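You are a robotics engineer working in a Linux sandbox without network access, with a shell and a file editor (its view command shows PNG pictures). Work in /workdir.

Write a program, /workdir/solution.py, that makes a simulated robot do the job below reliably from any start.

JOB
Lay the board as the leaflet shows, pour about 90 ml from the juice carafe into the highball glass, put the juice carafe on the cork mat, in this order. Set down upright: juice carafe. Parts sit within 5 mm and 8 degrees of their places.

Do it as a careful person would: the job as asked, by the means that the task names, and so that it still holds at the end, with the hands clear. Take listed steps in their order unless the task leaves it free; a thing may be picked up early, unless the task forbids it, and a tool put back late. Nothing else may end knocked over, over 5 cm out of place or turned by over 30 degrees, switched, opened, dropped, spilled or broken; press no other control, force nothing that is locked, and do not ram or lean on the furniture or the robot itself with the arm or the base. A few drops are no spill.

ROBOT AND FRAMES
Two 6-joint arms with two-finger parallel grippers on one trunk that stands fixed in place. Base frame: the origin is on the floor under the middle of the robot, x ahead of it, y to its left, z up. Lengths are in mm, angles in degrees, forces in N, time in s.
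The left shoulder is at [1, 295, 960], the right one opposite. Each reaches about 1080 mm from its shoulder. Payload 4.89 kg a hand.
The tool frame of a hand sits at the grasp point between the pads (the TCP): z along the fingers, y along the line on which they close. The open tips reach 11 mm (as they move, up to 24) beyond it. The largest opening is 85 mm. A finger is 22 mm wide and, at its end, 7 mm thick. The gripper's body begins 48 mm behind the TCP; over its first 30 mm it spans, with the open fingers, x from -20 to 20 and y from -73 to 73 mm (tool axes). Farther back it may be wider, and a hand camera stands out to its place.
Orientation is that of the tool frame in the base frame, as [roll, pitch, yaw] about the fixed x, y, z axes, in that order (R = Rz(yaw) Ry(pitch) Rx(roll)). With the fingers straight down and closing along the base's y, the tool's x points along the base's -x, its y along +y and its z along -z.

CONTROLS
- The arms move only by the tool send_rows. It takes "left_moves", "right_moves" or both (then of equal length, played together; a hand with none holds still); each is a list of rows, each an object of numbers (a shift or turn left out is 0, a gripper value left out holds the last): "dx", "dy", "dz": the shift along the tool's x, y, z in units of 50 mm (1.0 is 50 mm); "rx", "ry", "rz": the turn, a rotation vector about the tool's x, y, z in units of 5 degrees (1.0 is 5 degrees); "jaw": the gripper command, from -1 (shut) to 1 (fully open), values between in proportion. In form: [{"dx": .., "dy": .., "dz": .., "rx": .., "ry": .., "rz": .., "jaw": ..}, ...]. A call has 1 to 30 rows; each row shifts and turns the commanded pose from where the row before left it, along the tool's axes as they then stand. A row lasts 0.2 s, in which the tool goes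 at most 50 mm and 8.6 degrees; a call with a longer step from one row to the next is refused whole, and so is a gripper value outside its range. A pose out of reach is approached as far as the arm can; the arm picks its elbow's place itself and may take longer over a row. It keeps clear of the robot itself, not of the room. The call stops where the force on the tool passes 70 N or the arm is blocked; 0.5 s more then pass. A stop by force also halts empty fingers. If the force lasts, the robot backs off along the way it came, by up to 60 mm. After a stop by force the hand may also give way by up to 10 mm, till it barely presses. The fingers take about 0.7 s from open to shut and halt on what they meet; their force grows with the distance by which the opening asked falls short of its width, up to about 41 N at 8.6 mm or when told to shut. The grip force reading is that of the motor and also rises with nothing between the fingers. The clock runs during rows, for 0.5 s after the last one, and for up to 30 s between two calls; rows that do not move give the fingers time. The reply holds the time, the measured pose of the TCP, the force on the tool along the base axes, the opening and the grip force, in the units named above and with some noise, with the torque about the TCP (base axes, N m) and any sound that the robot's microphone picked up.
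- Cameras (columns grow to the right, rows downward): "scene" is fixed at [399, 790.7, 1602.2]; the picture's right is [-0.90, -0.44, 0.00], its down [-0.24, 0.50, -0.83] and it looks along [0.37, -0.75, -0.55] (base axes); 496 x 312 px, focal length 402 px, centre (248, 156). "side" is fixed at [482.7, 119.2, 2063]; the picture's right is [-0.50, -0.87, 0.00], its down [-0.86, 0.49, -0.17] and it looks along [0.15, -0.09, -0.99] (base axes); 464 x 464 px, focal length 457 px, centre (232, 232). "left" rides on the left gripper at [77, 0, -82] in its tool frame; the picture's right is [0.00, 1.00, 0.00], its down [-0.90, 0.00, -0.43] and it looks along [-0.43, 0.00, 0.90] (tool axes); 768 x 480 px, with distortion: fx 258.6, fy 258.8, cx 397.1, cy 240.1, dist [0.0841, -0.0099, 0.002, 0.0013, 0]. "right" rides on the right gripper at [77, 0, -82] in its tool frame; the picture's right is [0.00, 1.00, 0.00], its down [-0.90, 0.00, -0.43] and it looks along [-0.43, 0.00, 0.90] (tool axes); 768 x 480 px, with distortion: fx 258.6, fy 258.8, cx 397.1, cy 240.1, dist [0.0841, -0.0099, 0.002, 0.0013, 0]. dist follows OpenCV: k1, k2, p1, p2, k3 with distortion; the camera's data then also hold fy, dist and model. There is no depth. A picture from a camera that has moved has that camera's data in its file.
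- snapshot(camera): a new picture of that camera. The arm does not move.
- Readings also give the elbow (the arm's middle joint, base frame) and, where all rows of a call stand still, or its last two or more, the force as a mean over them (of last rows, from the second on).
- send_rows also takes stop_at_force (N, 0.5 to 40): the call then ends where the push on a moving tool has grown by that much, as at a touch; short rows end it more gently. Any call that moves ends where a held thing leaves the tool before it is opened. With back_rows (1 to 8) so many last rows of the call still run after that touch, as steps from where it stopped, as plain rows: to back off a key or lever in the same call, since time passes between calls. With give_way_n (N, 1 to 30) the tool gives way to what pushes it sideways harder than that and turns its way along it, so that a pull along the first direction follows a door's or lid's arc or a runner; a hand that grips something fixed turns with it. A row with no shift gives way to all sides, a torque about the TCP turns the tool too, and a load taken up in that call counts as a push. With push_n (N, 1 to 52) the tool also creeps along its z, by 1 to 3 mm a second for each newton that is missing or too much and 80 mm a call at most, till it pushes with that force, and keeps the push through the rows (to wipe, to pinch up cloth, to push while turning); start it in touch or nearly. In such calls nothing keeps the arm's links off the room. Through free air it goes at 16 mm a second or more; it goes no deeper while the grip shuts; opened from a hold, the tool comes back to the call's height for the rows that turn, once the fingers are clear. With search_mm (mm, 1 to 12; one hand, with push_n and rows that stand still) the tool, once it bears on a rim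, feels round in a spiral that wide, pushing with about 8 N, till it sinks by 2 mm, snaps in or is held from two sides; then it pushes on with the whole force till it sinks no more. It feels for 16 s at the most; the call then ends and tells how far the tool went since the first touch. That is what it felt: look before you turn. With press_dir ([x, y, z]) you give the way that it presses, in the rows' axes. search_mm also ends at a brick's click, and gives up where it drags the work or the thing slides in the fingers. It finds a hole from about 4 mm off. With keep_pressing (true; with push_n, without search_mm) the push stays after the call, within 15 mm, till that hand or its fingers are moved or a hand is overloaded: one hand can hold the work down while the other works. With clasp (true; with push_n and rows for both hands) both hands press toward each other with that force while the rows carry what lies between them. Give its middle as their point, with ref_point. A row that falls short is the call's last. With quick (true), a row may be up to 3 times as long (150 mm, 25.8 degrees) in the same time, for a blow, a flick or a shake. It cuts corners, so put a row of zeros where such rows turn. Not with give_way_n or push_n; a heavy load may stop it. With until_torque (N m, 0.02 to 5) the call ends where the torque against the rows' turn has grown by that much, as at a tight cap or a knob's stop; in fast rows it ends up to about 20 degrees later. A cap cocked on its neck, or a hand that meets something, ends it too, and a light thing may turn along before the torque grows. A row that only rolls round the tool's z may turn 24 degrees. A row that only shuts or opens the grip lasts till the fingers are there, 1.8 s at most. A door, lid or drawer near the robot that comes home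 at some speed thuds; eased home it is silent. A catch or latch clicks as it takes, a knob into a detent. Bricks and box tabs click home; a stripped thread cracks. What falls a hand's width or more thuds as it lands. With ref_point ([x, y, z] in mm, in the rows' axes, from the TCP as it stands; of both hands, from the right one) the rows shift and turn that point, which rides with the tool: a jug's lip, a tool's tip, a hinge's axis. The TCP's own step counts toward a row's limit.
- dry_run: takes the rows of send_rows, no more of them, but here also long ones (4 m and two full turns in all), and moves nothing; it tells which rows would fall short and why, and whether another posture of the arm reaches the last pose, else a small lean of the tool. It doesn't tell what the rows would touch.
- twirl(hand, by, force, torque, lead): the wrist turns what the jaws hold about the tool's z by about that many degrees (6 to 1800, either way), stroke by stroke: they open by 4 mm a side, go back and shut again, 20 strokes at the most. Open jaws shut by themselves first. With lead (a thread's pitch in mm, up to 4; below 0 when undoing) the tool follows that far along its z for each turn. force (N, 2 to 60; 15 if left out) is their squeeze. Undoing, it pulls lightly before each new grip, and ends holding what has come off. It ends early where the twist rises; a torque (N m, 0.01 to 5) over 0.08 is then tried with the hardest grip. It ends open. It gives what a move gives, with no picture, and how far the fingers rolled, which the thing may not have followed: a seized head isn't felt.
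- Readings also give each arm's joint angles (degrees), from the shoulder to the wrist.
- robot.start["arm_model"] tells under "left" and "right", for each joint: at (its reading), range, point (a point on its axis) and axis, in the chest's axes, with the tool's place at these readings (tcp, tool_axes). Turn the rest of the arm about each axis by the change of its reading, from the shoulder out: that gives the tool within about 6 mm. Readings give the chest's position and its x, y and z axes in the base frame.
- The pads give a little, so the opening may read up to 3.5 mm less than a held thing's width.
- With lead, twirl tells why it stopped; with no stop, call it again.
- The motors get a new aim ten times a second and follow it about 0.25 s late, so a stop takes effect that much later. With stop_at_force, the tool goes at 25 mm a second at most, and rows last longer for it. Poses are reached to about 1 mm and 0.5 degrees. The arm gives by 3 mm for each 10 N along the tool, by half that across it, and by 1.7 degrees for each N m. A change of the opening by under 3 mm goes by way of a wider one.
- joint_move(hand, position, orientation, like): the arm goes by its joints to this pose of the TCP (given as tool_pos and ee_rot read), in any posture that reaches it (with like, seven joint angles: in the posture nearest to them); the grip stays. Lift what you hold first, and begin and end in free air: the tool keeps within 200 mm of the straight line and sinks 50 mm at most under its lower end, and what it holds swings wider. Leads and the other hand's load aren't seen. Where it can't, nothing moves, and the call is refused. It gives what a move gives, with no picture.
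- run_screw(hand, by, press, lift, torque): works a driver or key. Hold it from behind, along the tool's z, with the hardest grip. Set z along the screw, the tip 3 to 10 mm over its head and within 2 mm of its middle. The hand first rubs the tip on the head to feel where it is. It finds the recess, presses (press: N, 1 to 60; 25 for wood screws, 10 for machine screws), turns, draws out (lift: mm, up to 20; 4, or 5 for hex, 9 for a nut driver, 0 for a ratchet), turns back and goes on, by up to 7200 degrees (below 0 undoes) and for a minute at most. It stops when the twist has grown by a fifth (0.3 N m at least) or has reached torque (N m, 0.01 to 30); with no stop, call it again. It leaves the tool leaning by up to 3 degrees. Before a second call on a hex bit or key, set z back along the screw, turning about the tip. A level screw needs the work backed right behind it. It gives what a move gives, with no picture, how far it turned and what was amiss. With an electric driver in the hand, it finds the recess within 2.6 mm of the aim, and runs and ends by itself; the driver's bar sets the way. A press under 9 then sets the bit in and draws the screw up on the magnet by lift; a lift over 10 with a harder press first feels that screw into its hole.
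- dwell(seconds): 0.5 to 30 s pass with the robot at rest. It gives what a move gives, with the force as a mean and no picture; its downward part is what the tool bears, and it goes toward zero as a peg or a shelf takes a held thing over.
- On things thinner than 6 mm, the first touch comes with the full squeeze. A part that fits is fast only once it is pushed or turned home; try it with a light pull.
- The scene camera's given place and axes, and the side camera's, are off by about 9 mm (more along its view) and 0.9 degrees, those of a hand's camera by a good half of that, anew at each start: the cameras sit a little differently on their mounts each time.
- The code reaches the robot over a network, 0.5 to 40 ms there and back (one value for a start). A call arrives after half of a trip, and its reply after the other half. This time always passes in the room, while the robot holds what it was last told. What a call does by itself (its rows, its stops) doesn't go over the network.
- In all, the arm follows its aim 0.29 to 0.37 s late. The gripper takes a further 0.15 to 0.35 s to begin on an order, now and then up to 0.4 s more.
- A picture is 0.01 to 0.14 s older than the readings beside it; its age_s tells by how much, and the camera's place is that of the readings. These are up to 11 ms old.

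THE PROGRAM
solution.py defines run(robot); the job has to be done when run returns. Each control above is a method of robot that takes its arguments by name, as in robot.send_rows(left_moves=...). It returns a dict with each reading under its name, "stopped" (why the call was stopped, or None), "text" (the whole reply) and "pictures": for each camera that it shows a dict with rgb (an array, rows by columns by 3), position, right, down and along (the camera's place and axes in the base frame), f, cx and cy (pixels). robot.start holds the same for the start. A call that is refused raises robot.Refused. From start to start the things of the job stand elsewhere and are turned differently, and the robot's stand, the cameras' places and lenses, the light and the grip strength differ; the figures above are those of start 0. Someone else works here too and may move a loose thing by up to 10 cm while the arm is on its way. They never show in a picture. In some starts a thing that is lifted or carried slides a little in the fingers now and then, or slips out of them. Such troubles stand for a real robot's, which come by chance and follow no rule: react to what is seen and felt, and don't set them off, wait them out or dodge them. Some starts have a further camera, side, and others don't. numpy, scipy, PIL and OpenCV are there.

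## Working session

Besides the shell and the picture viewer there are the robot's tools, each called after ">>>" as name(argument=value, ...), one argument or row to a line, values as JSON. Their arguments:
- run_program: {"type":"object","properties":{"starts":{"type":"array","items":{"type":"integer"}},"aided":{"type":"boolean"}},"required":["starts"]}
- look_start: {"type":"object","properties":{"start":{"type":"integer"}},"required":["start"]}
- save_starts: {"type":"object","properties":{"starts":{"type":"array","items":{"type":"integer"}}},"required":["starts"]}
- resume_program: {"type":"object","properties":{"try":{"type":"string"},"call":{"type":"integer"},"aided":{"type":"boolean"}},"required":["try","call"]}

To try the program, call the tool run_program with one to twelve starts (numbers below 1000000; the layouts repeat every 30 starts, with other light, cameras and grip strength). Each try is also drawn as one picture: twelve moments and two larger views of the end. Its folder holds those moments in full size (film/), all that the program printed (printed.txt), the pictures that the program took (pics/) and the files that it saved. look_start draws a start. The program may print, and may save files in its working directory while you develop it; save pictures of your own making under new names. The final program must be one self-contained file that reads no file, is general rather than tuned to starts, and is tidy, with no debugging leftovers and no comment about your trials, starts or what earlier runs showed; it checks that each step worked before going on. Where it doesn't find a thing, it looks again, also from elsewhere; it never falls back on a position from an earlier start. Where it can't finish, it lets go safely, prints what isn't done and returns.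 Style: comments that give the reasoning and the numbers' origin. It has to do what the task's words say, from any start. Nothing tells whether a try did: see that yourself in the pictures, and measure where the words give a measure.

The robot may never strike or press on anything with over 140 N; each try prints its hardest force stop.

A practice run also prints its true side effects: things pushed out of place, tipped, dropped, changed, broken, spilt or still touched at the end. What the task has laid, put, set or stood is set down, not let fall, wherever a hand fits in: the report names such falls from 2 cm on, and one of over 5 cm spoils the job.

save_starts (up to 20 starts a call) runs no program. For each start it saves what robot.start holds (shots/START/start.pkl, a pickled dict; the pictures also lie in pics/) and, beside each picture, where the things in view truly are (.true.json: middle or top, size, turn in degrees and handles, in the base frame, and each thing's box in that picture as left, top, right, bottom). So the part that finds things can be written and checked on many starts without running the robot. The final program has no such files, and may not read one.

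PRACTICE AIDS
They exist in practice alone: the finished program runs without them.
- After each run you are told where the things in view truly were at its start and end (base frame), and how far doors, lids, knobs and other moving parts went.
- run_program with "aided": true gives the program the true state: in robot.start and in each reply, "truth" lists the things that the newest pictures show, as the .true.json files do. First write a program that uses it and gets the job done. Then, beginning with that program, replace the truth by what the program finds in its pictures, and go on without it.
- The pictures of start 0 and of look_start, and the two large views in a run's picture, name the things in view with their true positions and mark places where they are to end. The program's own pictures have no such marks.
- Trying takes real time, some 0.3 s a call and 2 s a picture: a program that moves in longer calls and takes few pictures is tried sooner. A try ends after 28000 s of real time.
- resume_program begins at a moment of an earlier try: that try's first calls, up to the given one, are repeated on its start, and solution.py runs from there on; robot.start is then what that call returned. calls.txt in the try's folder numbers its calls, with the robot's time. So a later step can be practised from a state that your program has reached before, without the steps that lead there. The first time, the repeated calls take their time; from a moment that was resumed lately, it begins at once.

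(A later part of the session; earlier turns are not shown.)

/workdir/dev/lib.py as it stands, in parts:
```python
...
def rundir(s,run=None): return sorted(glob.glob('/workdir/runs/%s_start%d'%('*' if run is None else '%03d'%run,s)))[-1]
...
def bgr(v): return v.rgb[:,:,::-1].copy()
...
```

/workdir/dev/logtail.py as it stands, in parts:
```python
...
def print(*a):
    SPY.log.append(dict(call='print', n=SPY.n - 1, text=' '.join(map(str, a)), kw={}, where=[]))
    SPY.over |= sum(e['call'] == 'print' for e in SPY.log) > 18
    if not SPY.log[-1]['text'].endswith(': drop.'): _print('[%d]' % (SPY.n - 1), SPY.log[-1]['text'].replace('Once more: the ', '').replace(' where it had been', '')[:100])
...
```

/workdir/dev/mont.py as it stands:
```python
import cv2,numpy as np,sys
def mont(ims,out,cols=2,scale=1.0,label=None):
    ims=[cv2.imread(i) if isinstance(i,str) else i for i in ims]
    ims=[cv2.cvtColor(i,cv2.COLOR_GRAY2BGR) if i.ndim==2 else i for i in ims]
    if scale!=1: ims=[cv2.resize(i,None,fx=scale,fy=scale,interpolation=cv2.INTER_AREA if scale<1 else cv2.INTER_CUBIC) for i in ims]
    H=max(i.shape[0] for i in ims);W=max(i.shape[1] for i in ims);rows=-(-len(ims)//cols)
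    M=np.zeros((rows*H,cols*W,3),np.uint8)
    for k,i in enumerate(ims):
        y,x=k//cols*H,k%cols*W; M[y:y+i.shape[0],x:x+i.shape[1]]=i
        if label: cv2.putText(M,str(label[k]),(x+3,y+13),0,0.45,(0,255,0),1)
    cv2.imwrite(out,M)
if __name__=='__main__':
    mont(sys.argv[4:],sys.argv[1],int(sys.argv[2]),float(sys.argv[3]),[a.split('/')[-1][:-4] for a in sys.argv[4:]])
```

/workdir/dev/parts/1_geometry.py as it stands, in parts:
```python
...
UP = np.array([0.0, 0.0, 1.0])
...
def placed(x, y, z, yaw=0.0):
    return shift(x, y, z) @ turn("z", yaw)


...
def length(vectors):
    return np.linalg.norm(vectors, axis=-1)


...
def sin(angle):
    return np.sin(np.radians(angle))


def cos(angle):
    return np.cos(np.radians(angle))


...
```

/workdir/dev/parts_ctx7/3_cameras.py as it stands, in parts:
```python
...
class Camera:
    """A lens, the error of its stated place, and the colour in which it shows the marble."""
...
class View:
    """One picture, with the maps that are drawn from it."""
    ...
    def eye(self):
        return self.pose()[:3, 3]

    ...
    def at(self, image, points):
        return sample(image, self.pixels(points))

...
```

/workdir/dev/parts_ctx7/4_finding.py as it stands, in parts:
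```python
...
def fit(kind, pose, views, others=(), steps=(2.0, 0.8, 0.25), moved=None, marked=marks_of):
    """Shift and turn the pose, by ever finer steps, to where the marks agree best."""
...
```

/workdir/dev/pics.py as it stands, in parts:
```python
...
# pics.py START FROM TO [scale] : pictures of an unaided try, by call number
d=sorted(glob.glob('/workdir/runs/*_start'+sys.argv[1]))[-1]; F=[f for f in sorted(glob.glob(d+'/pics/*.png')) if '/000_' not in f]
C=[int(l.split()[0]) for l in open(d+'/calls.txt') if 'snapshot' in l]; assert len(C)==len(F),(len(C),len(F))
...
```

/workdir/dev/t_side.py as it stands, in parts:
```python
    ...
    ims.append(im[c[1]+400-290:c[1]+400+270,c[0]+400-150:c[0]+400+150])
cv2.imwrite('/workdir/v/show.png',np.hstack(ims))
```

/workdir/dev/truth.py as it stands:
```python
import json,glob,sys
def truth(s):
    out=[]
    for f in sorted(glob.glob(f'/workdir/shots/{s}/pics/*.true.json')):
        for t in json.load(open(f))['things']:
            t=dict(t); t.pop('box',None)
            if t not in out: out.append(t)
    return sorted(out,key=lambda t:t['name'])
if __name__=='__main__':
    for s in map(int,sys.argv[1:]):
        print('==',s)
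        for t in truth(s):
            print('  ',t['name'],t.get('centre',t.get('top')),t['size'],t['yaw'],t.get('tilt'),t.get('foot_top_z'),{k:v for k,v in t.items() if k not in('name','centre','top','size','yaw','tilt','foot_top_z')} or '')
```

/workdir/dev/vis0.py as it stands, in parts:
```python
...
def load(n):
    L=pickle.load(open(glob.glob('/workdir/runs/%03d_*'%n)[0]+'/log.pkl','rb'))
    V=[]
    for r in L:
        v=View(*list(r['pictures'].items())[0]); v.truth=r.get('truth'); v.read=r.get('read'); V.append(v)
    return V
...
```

>>> run_program(
  starts=[330,331,332,333,334,335,336,337,338,339],
)

```text
start 330: the program ran to its end; ended at 576 s after 290 calls; force stops 0; side effects: none; picture: runs/026_start330/film.png
truly, at the start (base frame, mm): serving board middle [723.0, -27.0, 956.0], turned 149.0 degrees; highball glass middle [522.0, -51.0, 1017.0], turned 94.0 degrees; large ice cube middle [687.0, 155.0, 959.0], turned -164.0 degrees; large ice cube middle [1006.0, 347.0, 959.0], turned 108.0 degrees; large ice cube middle [643.0, 320.0, 959.0], turned 91.0 degrees; large ice cube middle [761.0, 176.0, 959.0], turned 111.0 degrees; notched orange wedge middle [848.0, 139.0, 983.0], turned -93.0 degrees; almond ramekin middle [540.0, -216.0, 962.0], turned -157.0 degrees; copper straw middle [908.0, -49.0, 965.0], turned -89.0 degrees; juice carafe middle [840.0, -203.0, 1018.0], turned 65.0 degrees; cork mat top [720.0, -260.0, 950.0], turned -90.0 degrees; rocks glass middle [510.0, 110.0, 1002.0], turned -79.0 degrees
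truly, at the end (base frame, mm): serving board middle [723.0, -27.0, 956.0], turned 149.0 degrees; highball glass middle [757.0, -66.0, 1032.0], turned 64.0 degrees; large ice cube middle [763.0, -66.0, 986.0], turned 163.0 degrees; large ice cube middle [760.0, -68.0, 1070.0], turned 90.0 degrees; large ice cube middle [760.0, -65.0, 1014.0], turned 58.0 degrees; large ice cube middle [753.0, -65.0, 1042.0], turned 73.0 degrees; notched orange wedge middle [781.0, -80.0, 1103.0], turned -30.0 degrees; almond ramekin middle [661.0, -10.0, 977.0], turned -157.0 degrees; copper straw middle [745.0, 13.0, 964.0], turned -30.0 degrees; juice carafe middle [720.0, -259.0, 1023.0], turned -4.0 degrees; cork mat top [720.0, -260.0, 950.0], turned -90.0 degrees
Once more: the cube did not show where it had been.
Poured 92 ml.
All steps are done.

start 331: the program ran to its end; ended at 588 s after 301 calls; force stops 0; side effects: none; picture: runs/026_start331/film.png
truly, at the start (base frame, mm): serving board middle [713.0, 92.0, 956.0], turned -101.0 degrees; highball glass middle [542.0, -187.0, 1017.0], turned 90.0 degrees; large ice cube middle [982.0, 288.0, 959.0], turned -131.0 degrees; large ice cube middle [561.0, 357.0, 959.0], turned -172.0 degrees; large ice cube middle [737.0, 261.0, 959.0], turned 86.0 degrees; large ice cube middle [570.0, 270.0, 959.0], turned 127.0 degrees; notched orange wedge middle [851.0, 170.0, 983.0], turned -102.0 degrees; almond ramekin middle [589.0, -398.0, 962.0], turned 164.0 degrees; copper straw middle [865.0, -31.0, 965.0], turned -85.0 degrees; juice carafe middle [741.0, -95.0, 1018.0], turned -41.0 degrees; cork mat top [720.0, -260.0, 950.0], turned -90.0 degrees; rocks glass middle [510.0, 110.0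, 1002.0], turned -79.0 degrees
truly, at the end (base frame, mm): serving board middle [713.0, 92.0, 956.0], turned -101.0 degrees; highball glass middle [739.0, 139.0, 1032.0], turned 34.0 degrees; large ice cube middle [738.0, 136.0, 1070.0], turned -177.0 degrees; large ice cube middle [738.0, 139.0, 1014.0], turned 139.0 degrees; large ice cube middle [738.0, 143.0, 1042.0], turned 64.0 degrees; large ice cube middle [741.0, 134.0, 986.0], turned 94.0 degrees; notched orange wedge middle [743.0, 166.0, 1103.0], turned -101.0 degrees; almond ramekin middle [717.0, 29.0, 977.0], turned 94.0 degrees; copper straw middle [669.0, 100.0, 964.0], turned -101.0 degrees; juice carafe middle [721.0, -258.0, 1023.0], turned -15.0 degrees; cork mat top [720.0, -260.0, 950.0], turned -90.0 degrees
Once more: the straw did not show where it had been.
Poured 89 ml.
Once more: the carafe did not show where it had been.
All steps are done.

start 332: the program ran to its end; ended at 645 s after 315 calls; force stops 0; side effects: none; picture: runs/026_start332/film.png
truly, at the start (base frame, mm): serving board middle [664.0, -40.0, 956.0], turned 91.0 degrees; highball glass middle [532.0, -516.0, 1017.0], turned 52.0 degrees; large ice cube middle [767.0, 64.0, 959.0], turned 153.0 degrees; large ice cube middle [970.0, 142.0, 959.0], turned -63.0 degrees; large ice cube middle [955.0, 260.0, 959.0], turned -68.0 degrees; large ice cube middle [761.0, 208.0, 963.0], turned 114.0 degrees; notched orange wedge middle [841.0, 92.0, 951.0], turned 1.0 degrees; almond ramekin middle [808.0, -46.0, 962.0], turned -128.0 degrees; copper straw middle [803.0, -211.0, 965.0], turned -53.0 degrees; juice carafe middle [634.0, -296.0, 1018.0], turned -176.0 degrees; cork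 mat top [720.0, -410.0, 950.0], turned -90.0 degrees; rocks glass middle [510.0, -40.0, 1002.0], turned -79.0 degrees
truly, at the end (base frame, mm): serving board middle [664.0, -40.0, 956.0], turned 91.0 degrees; highball glass middle [647.0, -91.0, 1032.0], turned 127.0 degrees; large ice cube middle [649.0, -90.0, 986.0], turned 122.0 degrees; large ice cube middle [648.0, -90.0, 1042.0], turned -134.0 degrees; large ice cube middle [647.0, -90.0, 1070.0], turned -150.0 degrees; large ice cube middle [645.0, -91.0, 1014.0], turned 91.0 degrees; notched orange wedge middle [647.0, -118.0, 1103.0], turned -90.0 degrees; almond ramekin middle [646.0, 21.0, 977.0], turned -127.0 degrees; copper straw middle [710.0, -40.0, 964.0], turned -90.0 degrees; juice carafe middle [720.0, -409.0, 1023.0], turned 17.0 degrees; cork mat top [720.0, -410.0, 950.0], turned -90.0 degrees
Once more: the cube did not show where it had been.
Once more: the straw did not show where it had been.
Poured 90 ml.
All steps are done.

start 333: the program ran to its end; ended at 618 s after 309 calls; force stops 0; side effects: none; picture: runs/026_start333/film.png
truly, at the start (base frame, mm): serving board middle [714.0, 6.0, 956.0], turned -179.0 degrees; highball glass middle [555.0, -392.0, 1017.0], turned 35.0 degrees; large ice cube middle [967.0, 211.0, 959.0], turned 144.0 degrees; large ice cube middle [748.0, 241.0, 959.0], turned 55.0 degrees; large ice cube middle [740.0, 164.0, 959.0], turned 100.0 degrees; large ice cube middle [655.0, 401.0, 959.0], turned 64.0 degrees; notched orange wedge middle [832.0, 139.0, 983.0], turned -104.0 degrees; almond ramekin middle [888.0, -229.0, 962.0], turned 123.0 degrees; copper straw middle [890.0, 10.0, 965.0], turned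 -81.0 degrees; juice carafe middle [607.0, -177.0, 1018.0], turned 150.0 degrees; cork mat top [720.0, -260.0, 950.0], turned -90.0 degrees; rocks glass middle [510.0, 110.0, 1002.0], turned -79.0 degrees
truly, at the end (base frame, mm): serving board middle [714.0, 6.0, 956.0], turned -179.0 degrees; highball glass middle [764.0, -9.0, 1032.0], turned 36.0 degrees; large ice cube middle [765.0, -8.0, 1070.0], turned 105.0 degrees; large ice cube middle [766.0, -7.0, 1042.0], turned 32.0 degrees; large ice cube middle [761.0, -16.0, 986.0], turned 73.0 degrees; large ice cube middle [765.0, -8.0, 1014.0], turned 30.0 degrees; notched orange wedge middle [791.0, -9.0, 1103.0], turned -178.0 degrees; almond ramekin middle [654.0, -12.0, 977.0], turned 78.0 degrees; copper straw middle [714.0, 52.0, 964.0], turned 1.0 degrees; juice carafe middle [719.0, -258.0, 1023.0], turned 55.0 degrees; cork mat top [720.0, -260.0, 950.0], turned -90.0 degrees
Once more: the cube did not show where it had been.
Poured 93 ml.
All steps are done.

start 334: the program ran to its end; ended at 598 s after 304 calls; force stops 0; side effects: none; picture: runs/026_start334/film.png
truly, at the start (base frame, mm): serving board middle [727.0, 25.0, 956.0], turned -168.0 degrees; highball glass middle [475.0, -174.0, 1017.0], turned 15.0 degrees; large ice cube middle [707.0, 177.0, 959.0], turned -125.0 degrees; large ice cube middle [849.0, 248.0, 959.0], turned 92.0 degrees; large ice cube middle [719.0, 236.0, 959.0], turned -23.0 degrees; large ice cube middle [608.0, 313.0, 959.0], turned -47.0 degrees; notched orange wedge middle [833.0, 159.0, 951.0], turned -111.0 degrees; almond ramekin middle [634.0, -154.0, 962.0], turned -177.0 degrees; copper straw middle [890.0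, 30.0, 965.0], turned -90.0 degrees; juice carafe middle [757.0, -122.0, 1018.0], turned 71.0 degrees; cork mat top [720.0, -260.0, 950.0], turned -90.0 degrees; rocks glass middle [510.0, 110.0, 1002.0], turned -79.0 degrees
truly, at the end (base frame, mm): serving board middle [727.0, 25.0, 956.0], turned -168.0 degrees; highball glass middle [781.0, 19.0, 1032.0], turned 26.0 degrees; large ice cube middle [784.0, 14.0, 1014.0], turned -159.0 degrees; large ice cube middle [782.0, 18.0, 1070.0], turned 117.0 degrees; large ice cube middle [779.0, 25.0, 1042.0], turned -63.0 degrees; large ice cube middle [779.0, 25.0, 986.0], turned -65.0 degrees; notched orange wedge middle [807.0, 24.0, 1103.0], turned -169.0 degrees; almond ramekin middle [670.0, -4.0, 977.0], turned 165.0 degrees; copper straw middle [717.0, 70.0, 964.0], turned 12.0 degrees; juice carafe middle [719.0, -261.0, 1023.0], turned 77.0 degrees; cork mat top [720.0, -260.0, 950.0], turned -90.0 degrees
Once more: the straw did not show where it had been.
Poured 94 ml.
All steps are done.

start 335: the program ran to its end; ended at 555 s after 293 calls; force stops 0; side effects: none; picture: runs/026_start335/film.png
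truly, at the start (base frame, mm): serving board middle [770.0, -12.0, 956.0], turned -99.0 degrees; highball glass middle [630.0, -26.0, 1017.0], turned -112.0 degrees; large ice cube middle [756.0, 227.0, 959.0], turned 48.0 degrees; large ice cube middle [544.0, 213.0, 959.0], turned 130.0 degrees; large ice cube middle [634.0, 298.0, 959.0], turned -88.0 degrees; large ice cube middle [638.0, 214.0, 959.0], turned 49.0 degrees; notched orange wedge middle [858.0, 172.0, 983.0], turned -79.0 degrees; almond ramekin middle [509.0, -239.0, 962.0], turned -96.0 degrees; copper straw middle [917.0, 60.0, 965.0], turned -86.0 degrees; juice carafe middle [606.0, -128.0, 1018.0], turned -53.0 degrees; cork mat top [720.0, -260.0, 950.0], turned -90.0 degrees; rocks glass middle [510.0, 110.0, 1002.0], turned -79.0 degrees
truly, at the end (base frame, mm): serving board middle [770.0, -12.0, 956.0], turned -99.0 degrees; highball glass middle [795.0, 37.0, 1032.0], turned -91.0 degrees; large ice cube middle [792.0, 36.0, 1070.0], turned 37.0 degrees; large ice cube middle [801.0, 37.0, 986.0], turned 141.0 degrees; large ice cube middle [793.0, 38.0, 1042.0], turned -128.0 degrees; large ice cube middle [789.0, 39.0, 1014.0], turned 36.0 degrees; notched orange wedge middle [799.0, 64.0, 1103.0], turned -98.0 degrees; almond ramekin middle [777.0, -75.0, 977.0], turned -150.0 degrees; copper straw middle [725.0, -5.0, 964.0], turned 81.0 degrees; juice carafe middle [720.0, -262.0, 1023.0], turned -116.0 degrees; cork mat top [720.0, -260.0, 950.0], turned -90.0 degrees
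Once more: the cube did not show where it had been.
Poured 93 ml.
All steps are done.

start 336: the program ran to its end; ended at 624 s after 311 calls; force stops 0; side effects: none; picture: runs/026_start336/film.png
truly, at the start (base frame, mm): serving board middle [735.0, -77.0, 956.0], turned -79.0 degrees; highball glass middle [477.0, -128.0, 1017.0], turned -147.0 degrees; large ice cube middle [559.0, 273.0, 959.0], turned -145.0 degrees; large ice cube middle [674.0, 145.0, 959.0], turned -3.0 degrees; large ice cube middle [593.0, 210.0, 959.0], turned 128.0 degrees; large ice cube middle [984.0, 274.0, 959.0], turned -133.0 degrees; notched orange wedge middle [894.0, 179.0, 951.0], turned 93.0 degrees; almond ramekin middle [571.0, -259.0, 962.0], turned -180.0 degrees; copper straw middle [861.0, -93.0, 965.0], turned -93.0 degrees; juice carafe middle [582.0, -105.0, 1018.0], turned -63.0 degrees; cork mat top [720.0, -310.0, 950.0], turned -90.0 degrees; rocks glass middle [510.0, 60.0, 1002.0], turned -79.0 degrees
truly, at the end (base frame, mm): serving board middle [735.0, -77.0, 956.0], turned -79.0 degrees; highball glass middle [742.0, -24.0, 1032.0], turned 164.0 degrees; large ice cube middle [742.0, -18.0, 986.0], turned -138.0 degrees; large ice cube middle [742.0, -22.0, 1042.0], turned -19.0 degrees; large ice cube middle [737.0, -28.0, 1014.0], turned 131.0 degrees; large ice cube middle [742.0, -22.0, 1070.0], turned 175.0 degrees; notched orange wedge middle [736.0, 3.0, 1103.0], turned -79.0 degrees; almond ramekin middle [763.0, -135.0, 977.0], turned 145.0 degrees; copper straw middle [691.0, -85.0, 964.0], turned -79.0 degrees; juice carafe middle [719.0, -310.0, 1023.0], turned -118.0 degrees; cork mat top [720.0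, -310.0, 950.0], turned -90.0 degrees
Poured 93 ml.
All steps are done.

start 337: the program ran to its end; ended at 606 s after 306 calls; force stops 0; side effects: none; picture: runs/026_start337/film.png
truly, at the start (base frame, mm): serving board middle [772.0, -196.0, 956.0], turned -90.0 degrees; highball glass middle [508.0, -516.0, 1017.0], turned -80.0 degrees; large ice cube middle [626.0, 42.0, 959.0], turned -49.0 degrees; large ice cube middle [735.0, 72.0, 959.0], turned -158.0 degrees; large ice cube middle [841.0, 94.0, 959.0], turned -75.0 degrees; large ice cube middle [498.0, -219.0, 959.0], turned 157.0 degrees; notched orange wedge middle [818.0, 3.0, 983.0], turned -60.0 degrees; almond ramekin middle [873.0, -417.0, 962.0], turned 6.0 degrees; copper straw middle [882.0, -117.0, 965.0], turned -98.0 degrees; juice carafe middle [574.0, -306.0, 1018.0], turned 151.0 degrees; cork mat top [720.0, -410.0, 950.0], turned -90.0 degrees; rocks glass middle [510.0, -40.0, 1002.0], turned -79.0 degrees
truly, at the end (base frame, mm): serving board middle [772.0, -196.0, 956.0], turned -90.0 degrees; highball glass middle [790.0, -147.0, 1032.0], turned -156.0 degrees; large ice cube middle [789.0, -144.0, 1014.0], turned -30.0 degrees; large ice cube middle [790.0, -149.0, 1042.0], turned 165.0 degrees; large ice cube middle [789.0, -148.0, 1070.0], turned -46.0 degrees; large ice cube middle [791.0, -148.0, 986.0], turned -166.0 degrees; notched orange wedge middle [790.0, -119.0, 1103.0], turned -90.0 degrees; almond ramekin middle [788.0, -258.0, 977.0], turned -25.0 degrees; copper straw middle [726.0, -195.0, 964.0], turned -90.0 degrees; juice carafe middle [721.0, -411.0, 1023.0], turned -170.0 degrees; cork mat top [720.0, -410.0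, 950.0], turned -90.0 degrees
Once more: the straw did not show where it had been.
Poured 93 ml.
All steps are done.

start 338: the program ran to its end; ended at 538 s after 290 calls; force stops 0; side effects: none; picture: runs/026_start338/film.png
truly, at the start (base frame, mm): serving board middle [686.0, -32.0, 956.0], turned 179.0 degrees; highball glass middle [457.0, -182.0, 1017.0], turned 109.0 degrees; large ice cube middle [653.0, 259.0, 959.0], turned 75.0 degrees; large ice cube middle [681.0, 140.0, 959.0], turned 115.0 degrees; large ice cube middle [915.0, 106.0, 959.0], turned 37.0 degrees; large ice cube middle [887.0, 245.0, 959.0], turned -136.0 degrees; notched orange wedge middle [789.0, 123.0, 983.0], turned -59.0 degrees; almond ramekin middle [703.0, -148.0, 962.0], turned 173.0 degrees; copper straw middle [853.0, -18.0, 965.0], turned -99.0 degrees; juice carafe middle [833.0, -198.0, 1018.0], turned 164.0 degrees; cork mat top [720.0, -260.0, 950.0], turned -90.0 degrees; rocks glass middle [510.0, 110.0, 1002.0], turned -79.0 degrees
truly, at the end (base frame, mm): serving board middle [686.0, -32.0, 956.0], turned 179.0 degrees; highball glass middle [737.0, -49.0, 1032.0], turned 62.0 degrees; large ice cube middle [738.0, -51.0, 1014.0], turned 29.0 degrees; large ice cube middle [738.0, -50.0, 986.0], turned 74.0 degrees; large ice cube middle [734.0, -48.0, 1042.0], turned 16.0 degrees; large ice cube middle [738.0, -48.0, 1070.0], turned -166.0 degrees; notched orange wedge middle [764.0, -49.0, 1103.0], turned -1.0 degrees; almond ramekin middle [625.0, -47.0, 977.0], turned 171.0 degrees; copper straw middle [687.0, 13.0, 964.0], turned -1.0 degrees; juice carafe middle [719.0, -261.0, 1023.0], turned 149.0 degrees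; cork mat top [720.0, -260.0, 950.0], turned -90.0 degrees
Once more: the cube did not show where it had been.
Poured 91 ml.
All steps are done.

start 339: the program ran to its end; ended at 582 s after 305 calls; force stops 0; side effects: none; picture: runs/026_start339/film.png
truly, at the start (base frame, mm): serving board middle [723.0, -136.0, 956.0], turned -77.0 degrees; highball glass middle [555.0, -328.0, 1017.0], turned 5.0 degrees; large ice cube middle [820.0, 303.0, 963.0], turned -89.0 degrees; large ice cube middle [656.0, 120.0, 959.0], turned 98.0 degrees; large ice cube middle [813.0, 253.0, 963.0], turned -96.0 degrees; large ice cube middle [643.0, 271.0, 959.0], turned 113.0 degrees; notched orange wedge middle [791.0, 64.0, 983.0], turned -118.0 degrees; almond ramekin middle [568.0, -215.0, 962.0], turned 115.0 degrees; copper straw middle [894.0, -54.0, 965.0], turned -72.0 degrees; juice carafe middle [884.0, -220.0, 1018.0], turned 105.0 degrees; cork mat top [720.0, -360.0, 950.0], turned -90.0 degrees; rocks glass middle [510.0, 10.0, 1002.0], turned -79.0 degrees
truly, at the end (base frame, mm): serving board middle [723.0, -136.0, 956.0], turned -77.0 degrees; highball glass middle [727.0, -83.0, 1032.0], turned 3.0 degrees; large ice cube middle [724.0, -81.0, 1070.0], turned -62.0 degrees; large ice cube middle [723.0, -88.0, 986.0], turned 59.0 degrees; large ice cube middle [727.0, -83.0, 1042.0], turned -63.0 degrees; large ice cube middle [731.0, -79.0, 1014.0], turned 118.0 degrees; notched orange wedge middle [721.0, -57.0, 1103.0], turned -77.0 degrees; almond ramekin middle [753.0, -192.0, 977.0], turned 82.0 degrees; copper straw middle [679.0, -146.0, 964.0], turned -77.0 degrees; juice carafe middle [720.0, -360.0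, 1023.0], turned -165.0 degrees; cork mat top [720.0, -360.0, 950.0], turned -90.0 degrees
Once more: the cube did not show where it had been.
Once more: the glass did not show where it had been.
Poured 91 ml.
All steps are done.
```

```bash
cd /workdir; cat > dev/endcheck.py <<'E'
import sys,numpy as np
# start bx by byaw gx gy wx wy wyaw rx ry sx sy syaw cx cy mx my
for l in sys.stdin:
    if not l.strip(): continue
    s,bx,by,a,gx,gy,wx,wy,wa,rx,ry,sx,sy,sa,cx,cy,mx,my=map(float,l.split())
    f=lambda x,y,u,v:abs((x-bx+1j*(y-by))*np.exp(-1j*np.radians(a))-u-1j*v); w=lambda d:abs((d+90)%180-90)
    print('%d glass %.1f wedge %.1f/%.0f° ramekin %.1f straw %.1f/%.0f° carafe %.1f'%(s,f(gx,gy,-50,16),f(wx,wy,-78,16),w(wa-a),f(rx,ry,62,16),f(sx,sy,0,-46),w(sa-a),np.hypot(cx-mx,cy-my)))
E
python3 dev/endcheck.py <<'E'
330 723 -27 149 757 -66 781 -80 -30 661 -10 745 13 -30 720 -259 720 -260
331 713 92 -101 739 139 743 166 -101 717 29 669 100 -101 721 -258 720 -260
332 664 -40 91 647 -91 647 -118 -90 646 21 710 -40 -90 720 -409 720 -410
333 714 6 -179 764 -9 791 -9 -178 654 -12 714 52 1 719 -258 720 -260
334 727 25 -168 781 19 807 24 -169 670 -4 717 70 12 719 -261 720 -260
335 770 -12 -99 795 37 799 64 -98 777 -75 725 -5 81 720 -262 720 -260
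336 735 -77 -79 742 -24 736 3 -79 763 -135 691 -85 -79 719 -310 720 -310
337 772 -196 -90 790 -147 790 -119 -90 788 -258 726 -195 -90 721 -411 720 -410
338 686 -32 179 737 -49 764 -49 -1 625 -47 687 13 -1 719 -261 720 -260
339 723 -136 -77 727 -83 721 -57 -77 753 -192 679 -146 -77 720 -360 720 -360
E
cat dev/t_gauge.py; cat runs/026_start330/pics/$(ls runs/026_start330/pics | tail -2 | head -1); tail -5 runs/026_start330/calls.txt | cut -c1-200
```

```text
330 glass 0.8 wedge 1.1/1° ramekin 1.4 straw 1.8/1° carafe 1.0
331 glass 1.2 wedge 0.8/0° ramekin 0.9 straw 1.4/0° carafe 2.2
332 glass 2.0 wedge 2.4/1° ramekin 1.2 straw 0.8/1° carafe 1.0
333 glass 0.3 wedge 1.3/1° ramekin 1.9 straw 0.8/0° carafe 2.2
334 glass 1.9 wedge 1.6/1° ramekin 0.6 straw 0.4/0° carafe 1.4
335 glass 2.5 wedge 1.8/1° ramekin 1.2 straw 0.5/0° carafe 2.0
336 glass 1.2 wedge 0.4/0° ramekin 0.5 straw 1.4/0° carafe 1.0
337 glass 2.2 wedge 2.2/0° ramekin 0.0 straw 1.0/0° carafe 1.4
338 glass 1.3 wedge 0.5/0° ramekin 1.3 straw 1.0/0° carafe 1.4
339 glass 0.8 wedge 0.6/0° ramekin 0.9 straw 0.9/0° carafe 0.0
import os; os.environ['OPENBLAS_NUM_THREADS']='1'
exec(open('/workdir/dev/lib.py').read())
_j=juice_level
def juice_level(*a): return 0,_j(*a) or 0
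def one(d):
    G=Log(d); out=[]; V=G.views; idx=[i for i,v in enumerate(V[:-1]) if 'gauge' in META[v]['where']]
    if not idx: return ''
    def tp(v):
        t=[t for t in META[v]['truth'] if t['name']=='juice carafe']
        return placed(*np.array(t[0]['centre'])-72.6*UP) if t else None
    def held(v): return [H for H in META[v]['held'].values() if H and H[0]=='carafe']
    for i in idx:
        v=V[i]; B=META[v]['tool']@held(V[i+1])[0][1]; T=tp(v)
        out.append('%.1f/%.1f'%(juice_level(B,v.of_load())[1],juice_level(T,v.of_load())[1]))
    S=[v for v in G.survey if tp(v) is not None and v.at(v.free,apply(tp(v),SURFACE['carafe'])).mean()>.95]
    S=sorted(S,key=lambda v:length(v.eye()-tp(v)[:3,3]))[:5]
    k=max(i for i in range(idx[0]) if not held(V[i])); e=min([i for i in range(idx[-1],len(V)) if not held(V[i])],default=None)
    f=lambda v:'%.1f'%juice_level(tp(v),v)[1]
    return '%s %s pick %s end %s surv %s'%(d[-3:],' '.join(out),f(V[k]),f(V[e]) if e else '',[round(juice_level(tp(v),v)[1]) for v in S])
print('\n'.join(r for r in pmap(one,sorted(glob.glob('runs/%s_start*'%sys.argv[1]))) if r).replace(', ',','))
{"position": [737.1, -283.6, 1306.2], "right": [-0.498, 0.8672, -0.0033], "down": [0.548, 0.3176, 0.7738], "along": [0.6721, 0.3835, -0.6334], "f": 258.6, "cx": 397.1, "cy": 240.1, "fy": 258.8, "dist": [0.0841, -0.0099, 0.002, 0.0013, 0], "model": "radial", "age_s": 0.03}286 567.3 s snapshot
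287 570.6 s send_rows
288 571.5 s send_rows
289 571.5 s snapshot
290 575.5 s send_rows
```

View /workdir/runs/026_start334/film.png

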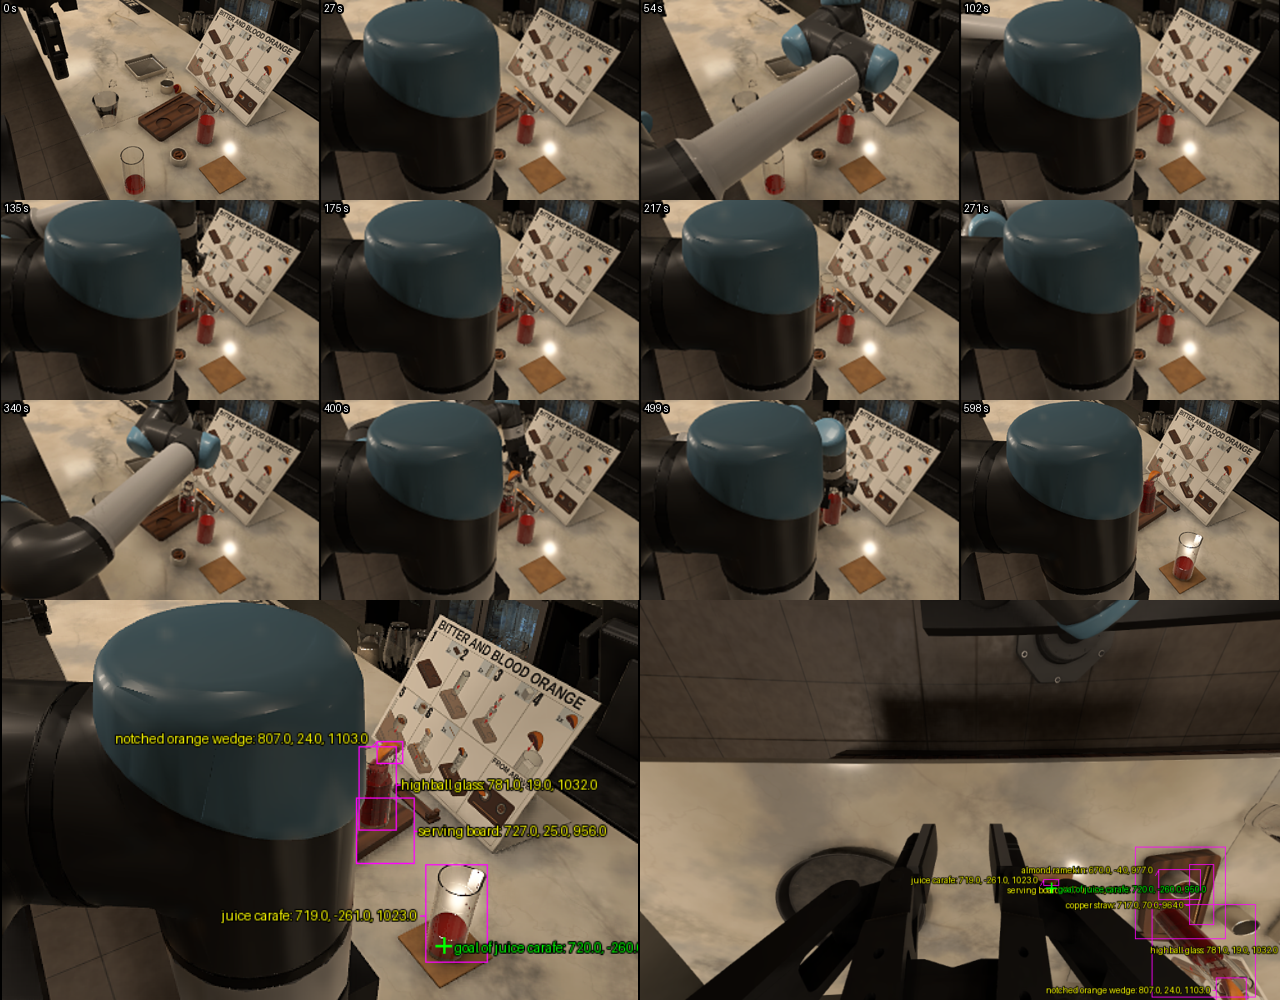

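```bash
cd /workdir; cat > dev/endpics.py <<'E'
exec(open('/workdir/dev/lib.py').read())
import json
# stdin: start gx gy cx cy ; for each try the glass before and after the pour, with height marks on the near wall (40,50 .. 110 mm)
def view(f):
    p=json.load(open(f[:-3]+'json')); p['rgb']=cv2.imread(f)[:,:,::-1].copy(); return View(Camera(p),p)
def tile(v,kind,xyz,marks,text):
    P=fit(kind,placed(*xyz),[v],(),(1.,.3)).pose if kind=='glass' else placed(*xyz); c=P[:3,3]+70*UP
    d=(c-v.eye())/length(c-v.eye()); r=np.cross(d,UP); r/=length(r); u=np.cross(r,d)
    X,Y=np.meshgrid(np.linspace(-48,48,150),np.linspace(88,-72,250))
    im=v.at(np.uint8(np.clip(bgr(v)/np.exp(v.camera.white[::-1])*215,0,255)),c+X[...,None]*r+Y[...,None]*u).copy()
    n=-d*[1,1,0]/length(d[:2])
    for z in marks:
        for a in range(-60,61,12):
            q=P[:3,3]+27.3*(cos(a)*n+sin(a)*r)+z*UP-v.eye(); q=v.eye()+q*length(c-v.eye())/(q@d)-c
            cv2.circle(im,(int(round((q@r+48)/96*149)),int(round((88-q@u)/160*249))),1,(0,255,0),-1)
    cv2.putText(im,text,(3,14),0,.5,(255,0,0),2); return im
ims=[]
for l in sys.stdin:
    s,gx,gy=map(int,l.split()[:3]); F=sorted(glob.glob(rundir(s)+'/pics/*.png'))
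    g=np.array([gx,gy,960.]); V=[view(f) for f in F[-3:]]
    v=max(V,key=lambda v:length((v.eye()-g)[:2])/(v.eye()[2]-1060))
    ims.append(tile(v,'glass',g,(88,98,108),str(s)))
while len(ims)%5: ims.append(0*ims[0])
cv2.imwrite('/workdir/v/show.png',cv2.resize(np.vstack([np.hstack(ims[i:i+5]) for i in range(0,len(ims),5)]),None,fx=1.6,fy=1.6,interpolation=cv2.INTER_CUBIC))
E
python3 dev/endpics.py <<'E'
330 757 -66
331 739 139
332 647 -91
333 764 -9
334 781 19
335 795 37
336 742 -24
337 790 -147
338 737 -49
339 727 -83
E
```

```text
(no output)
```

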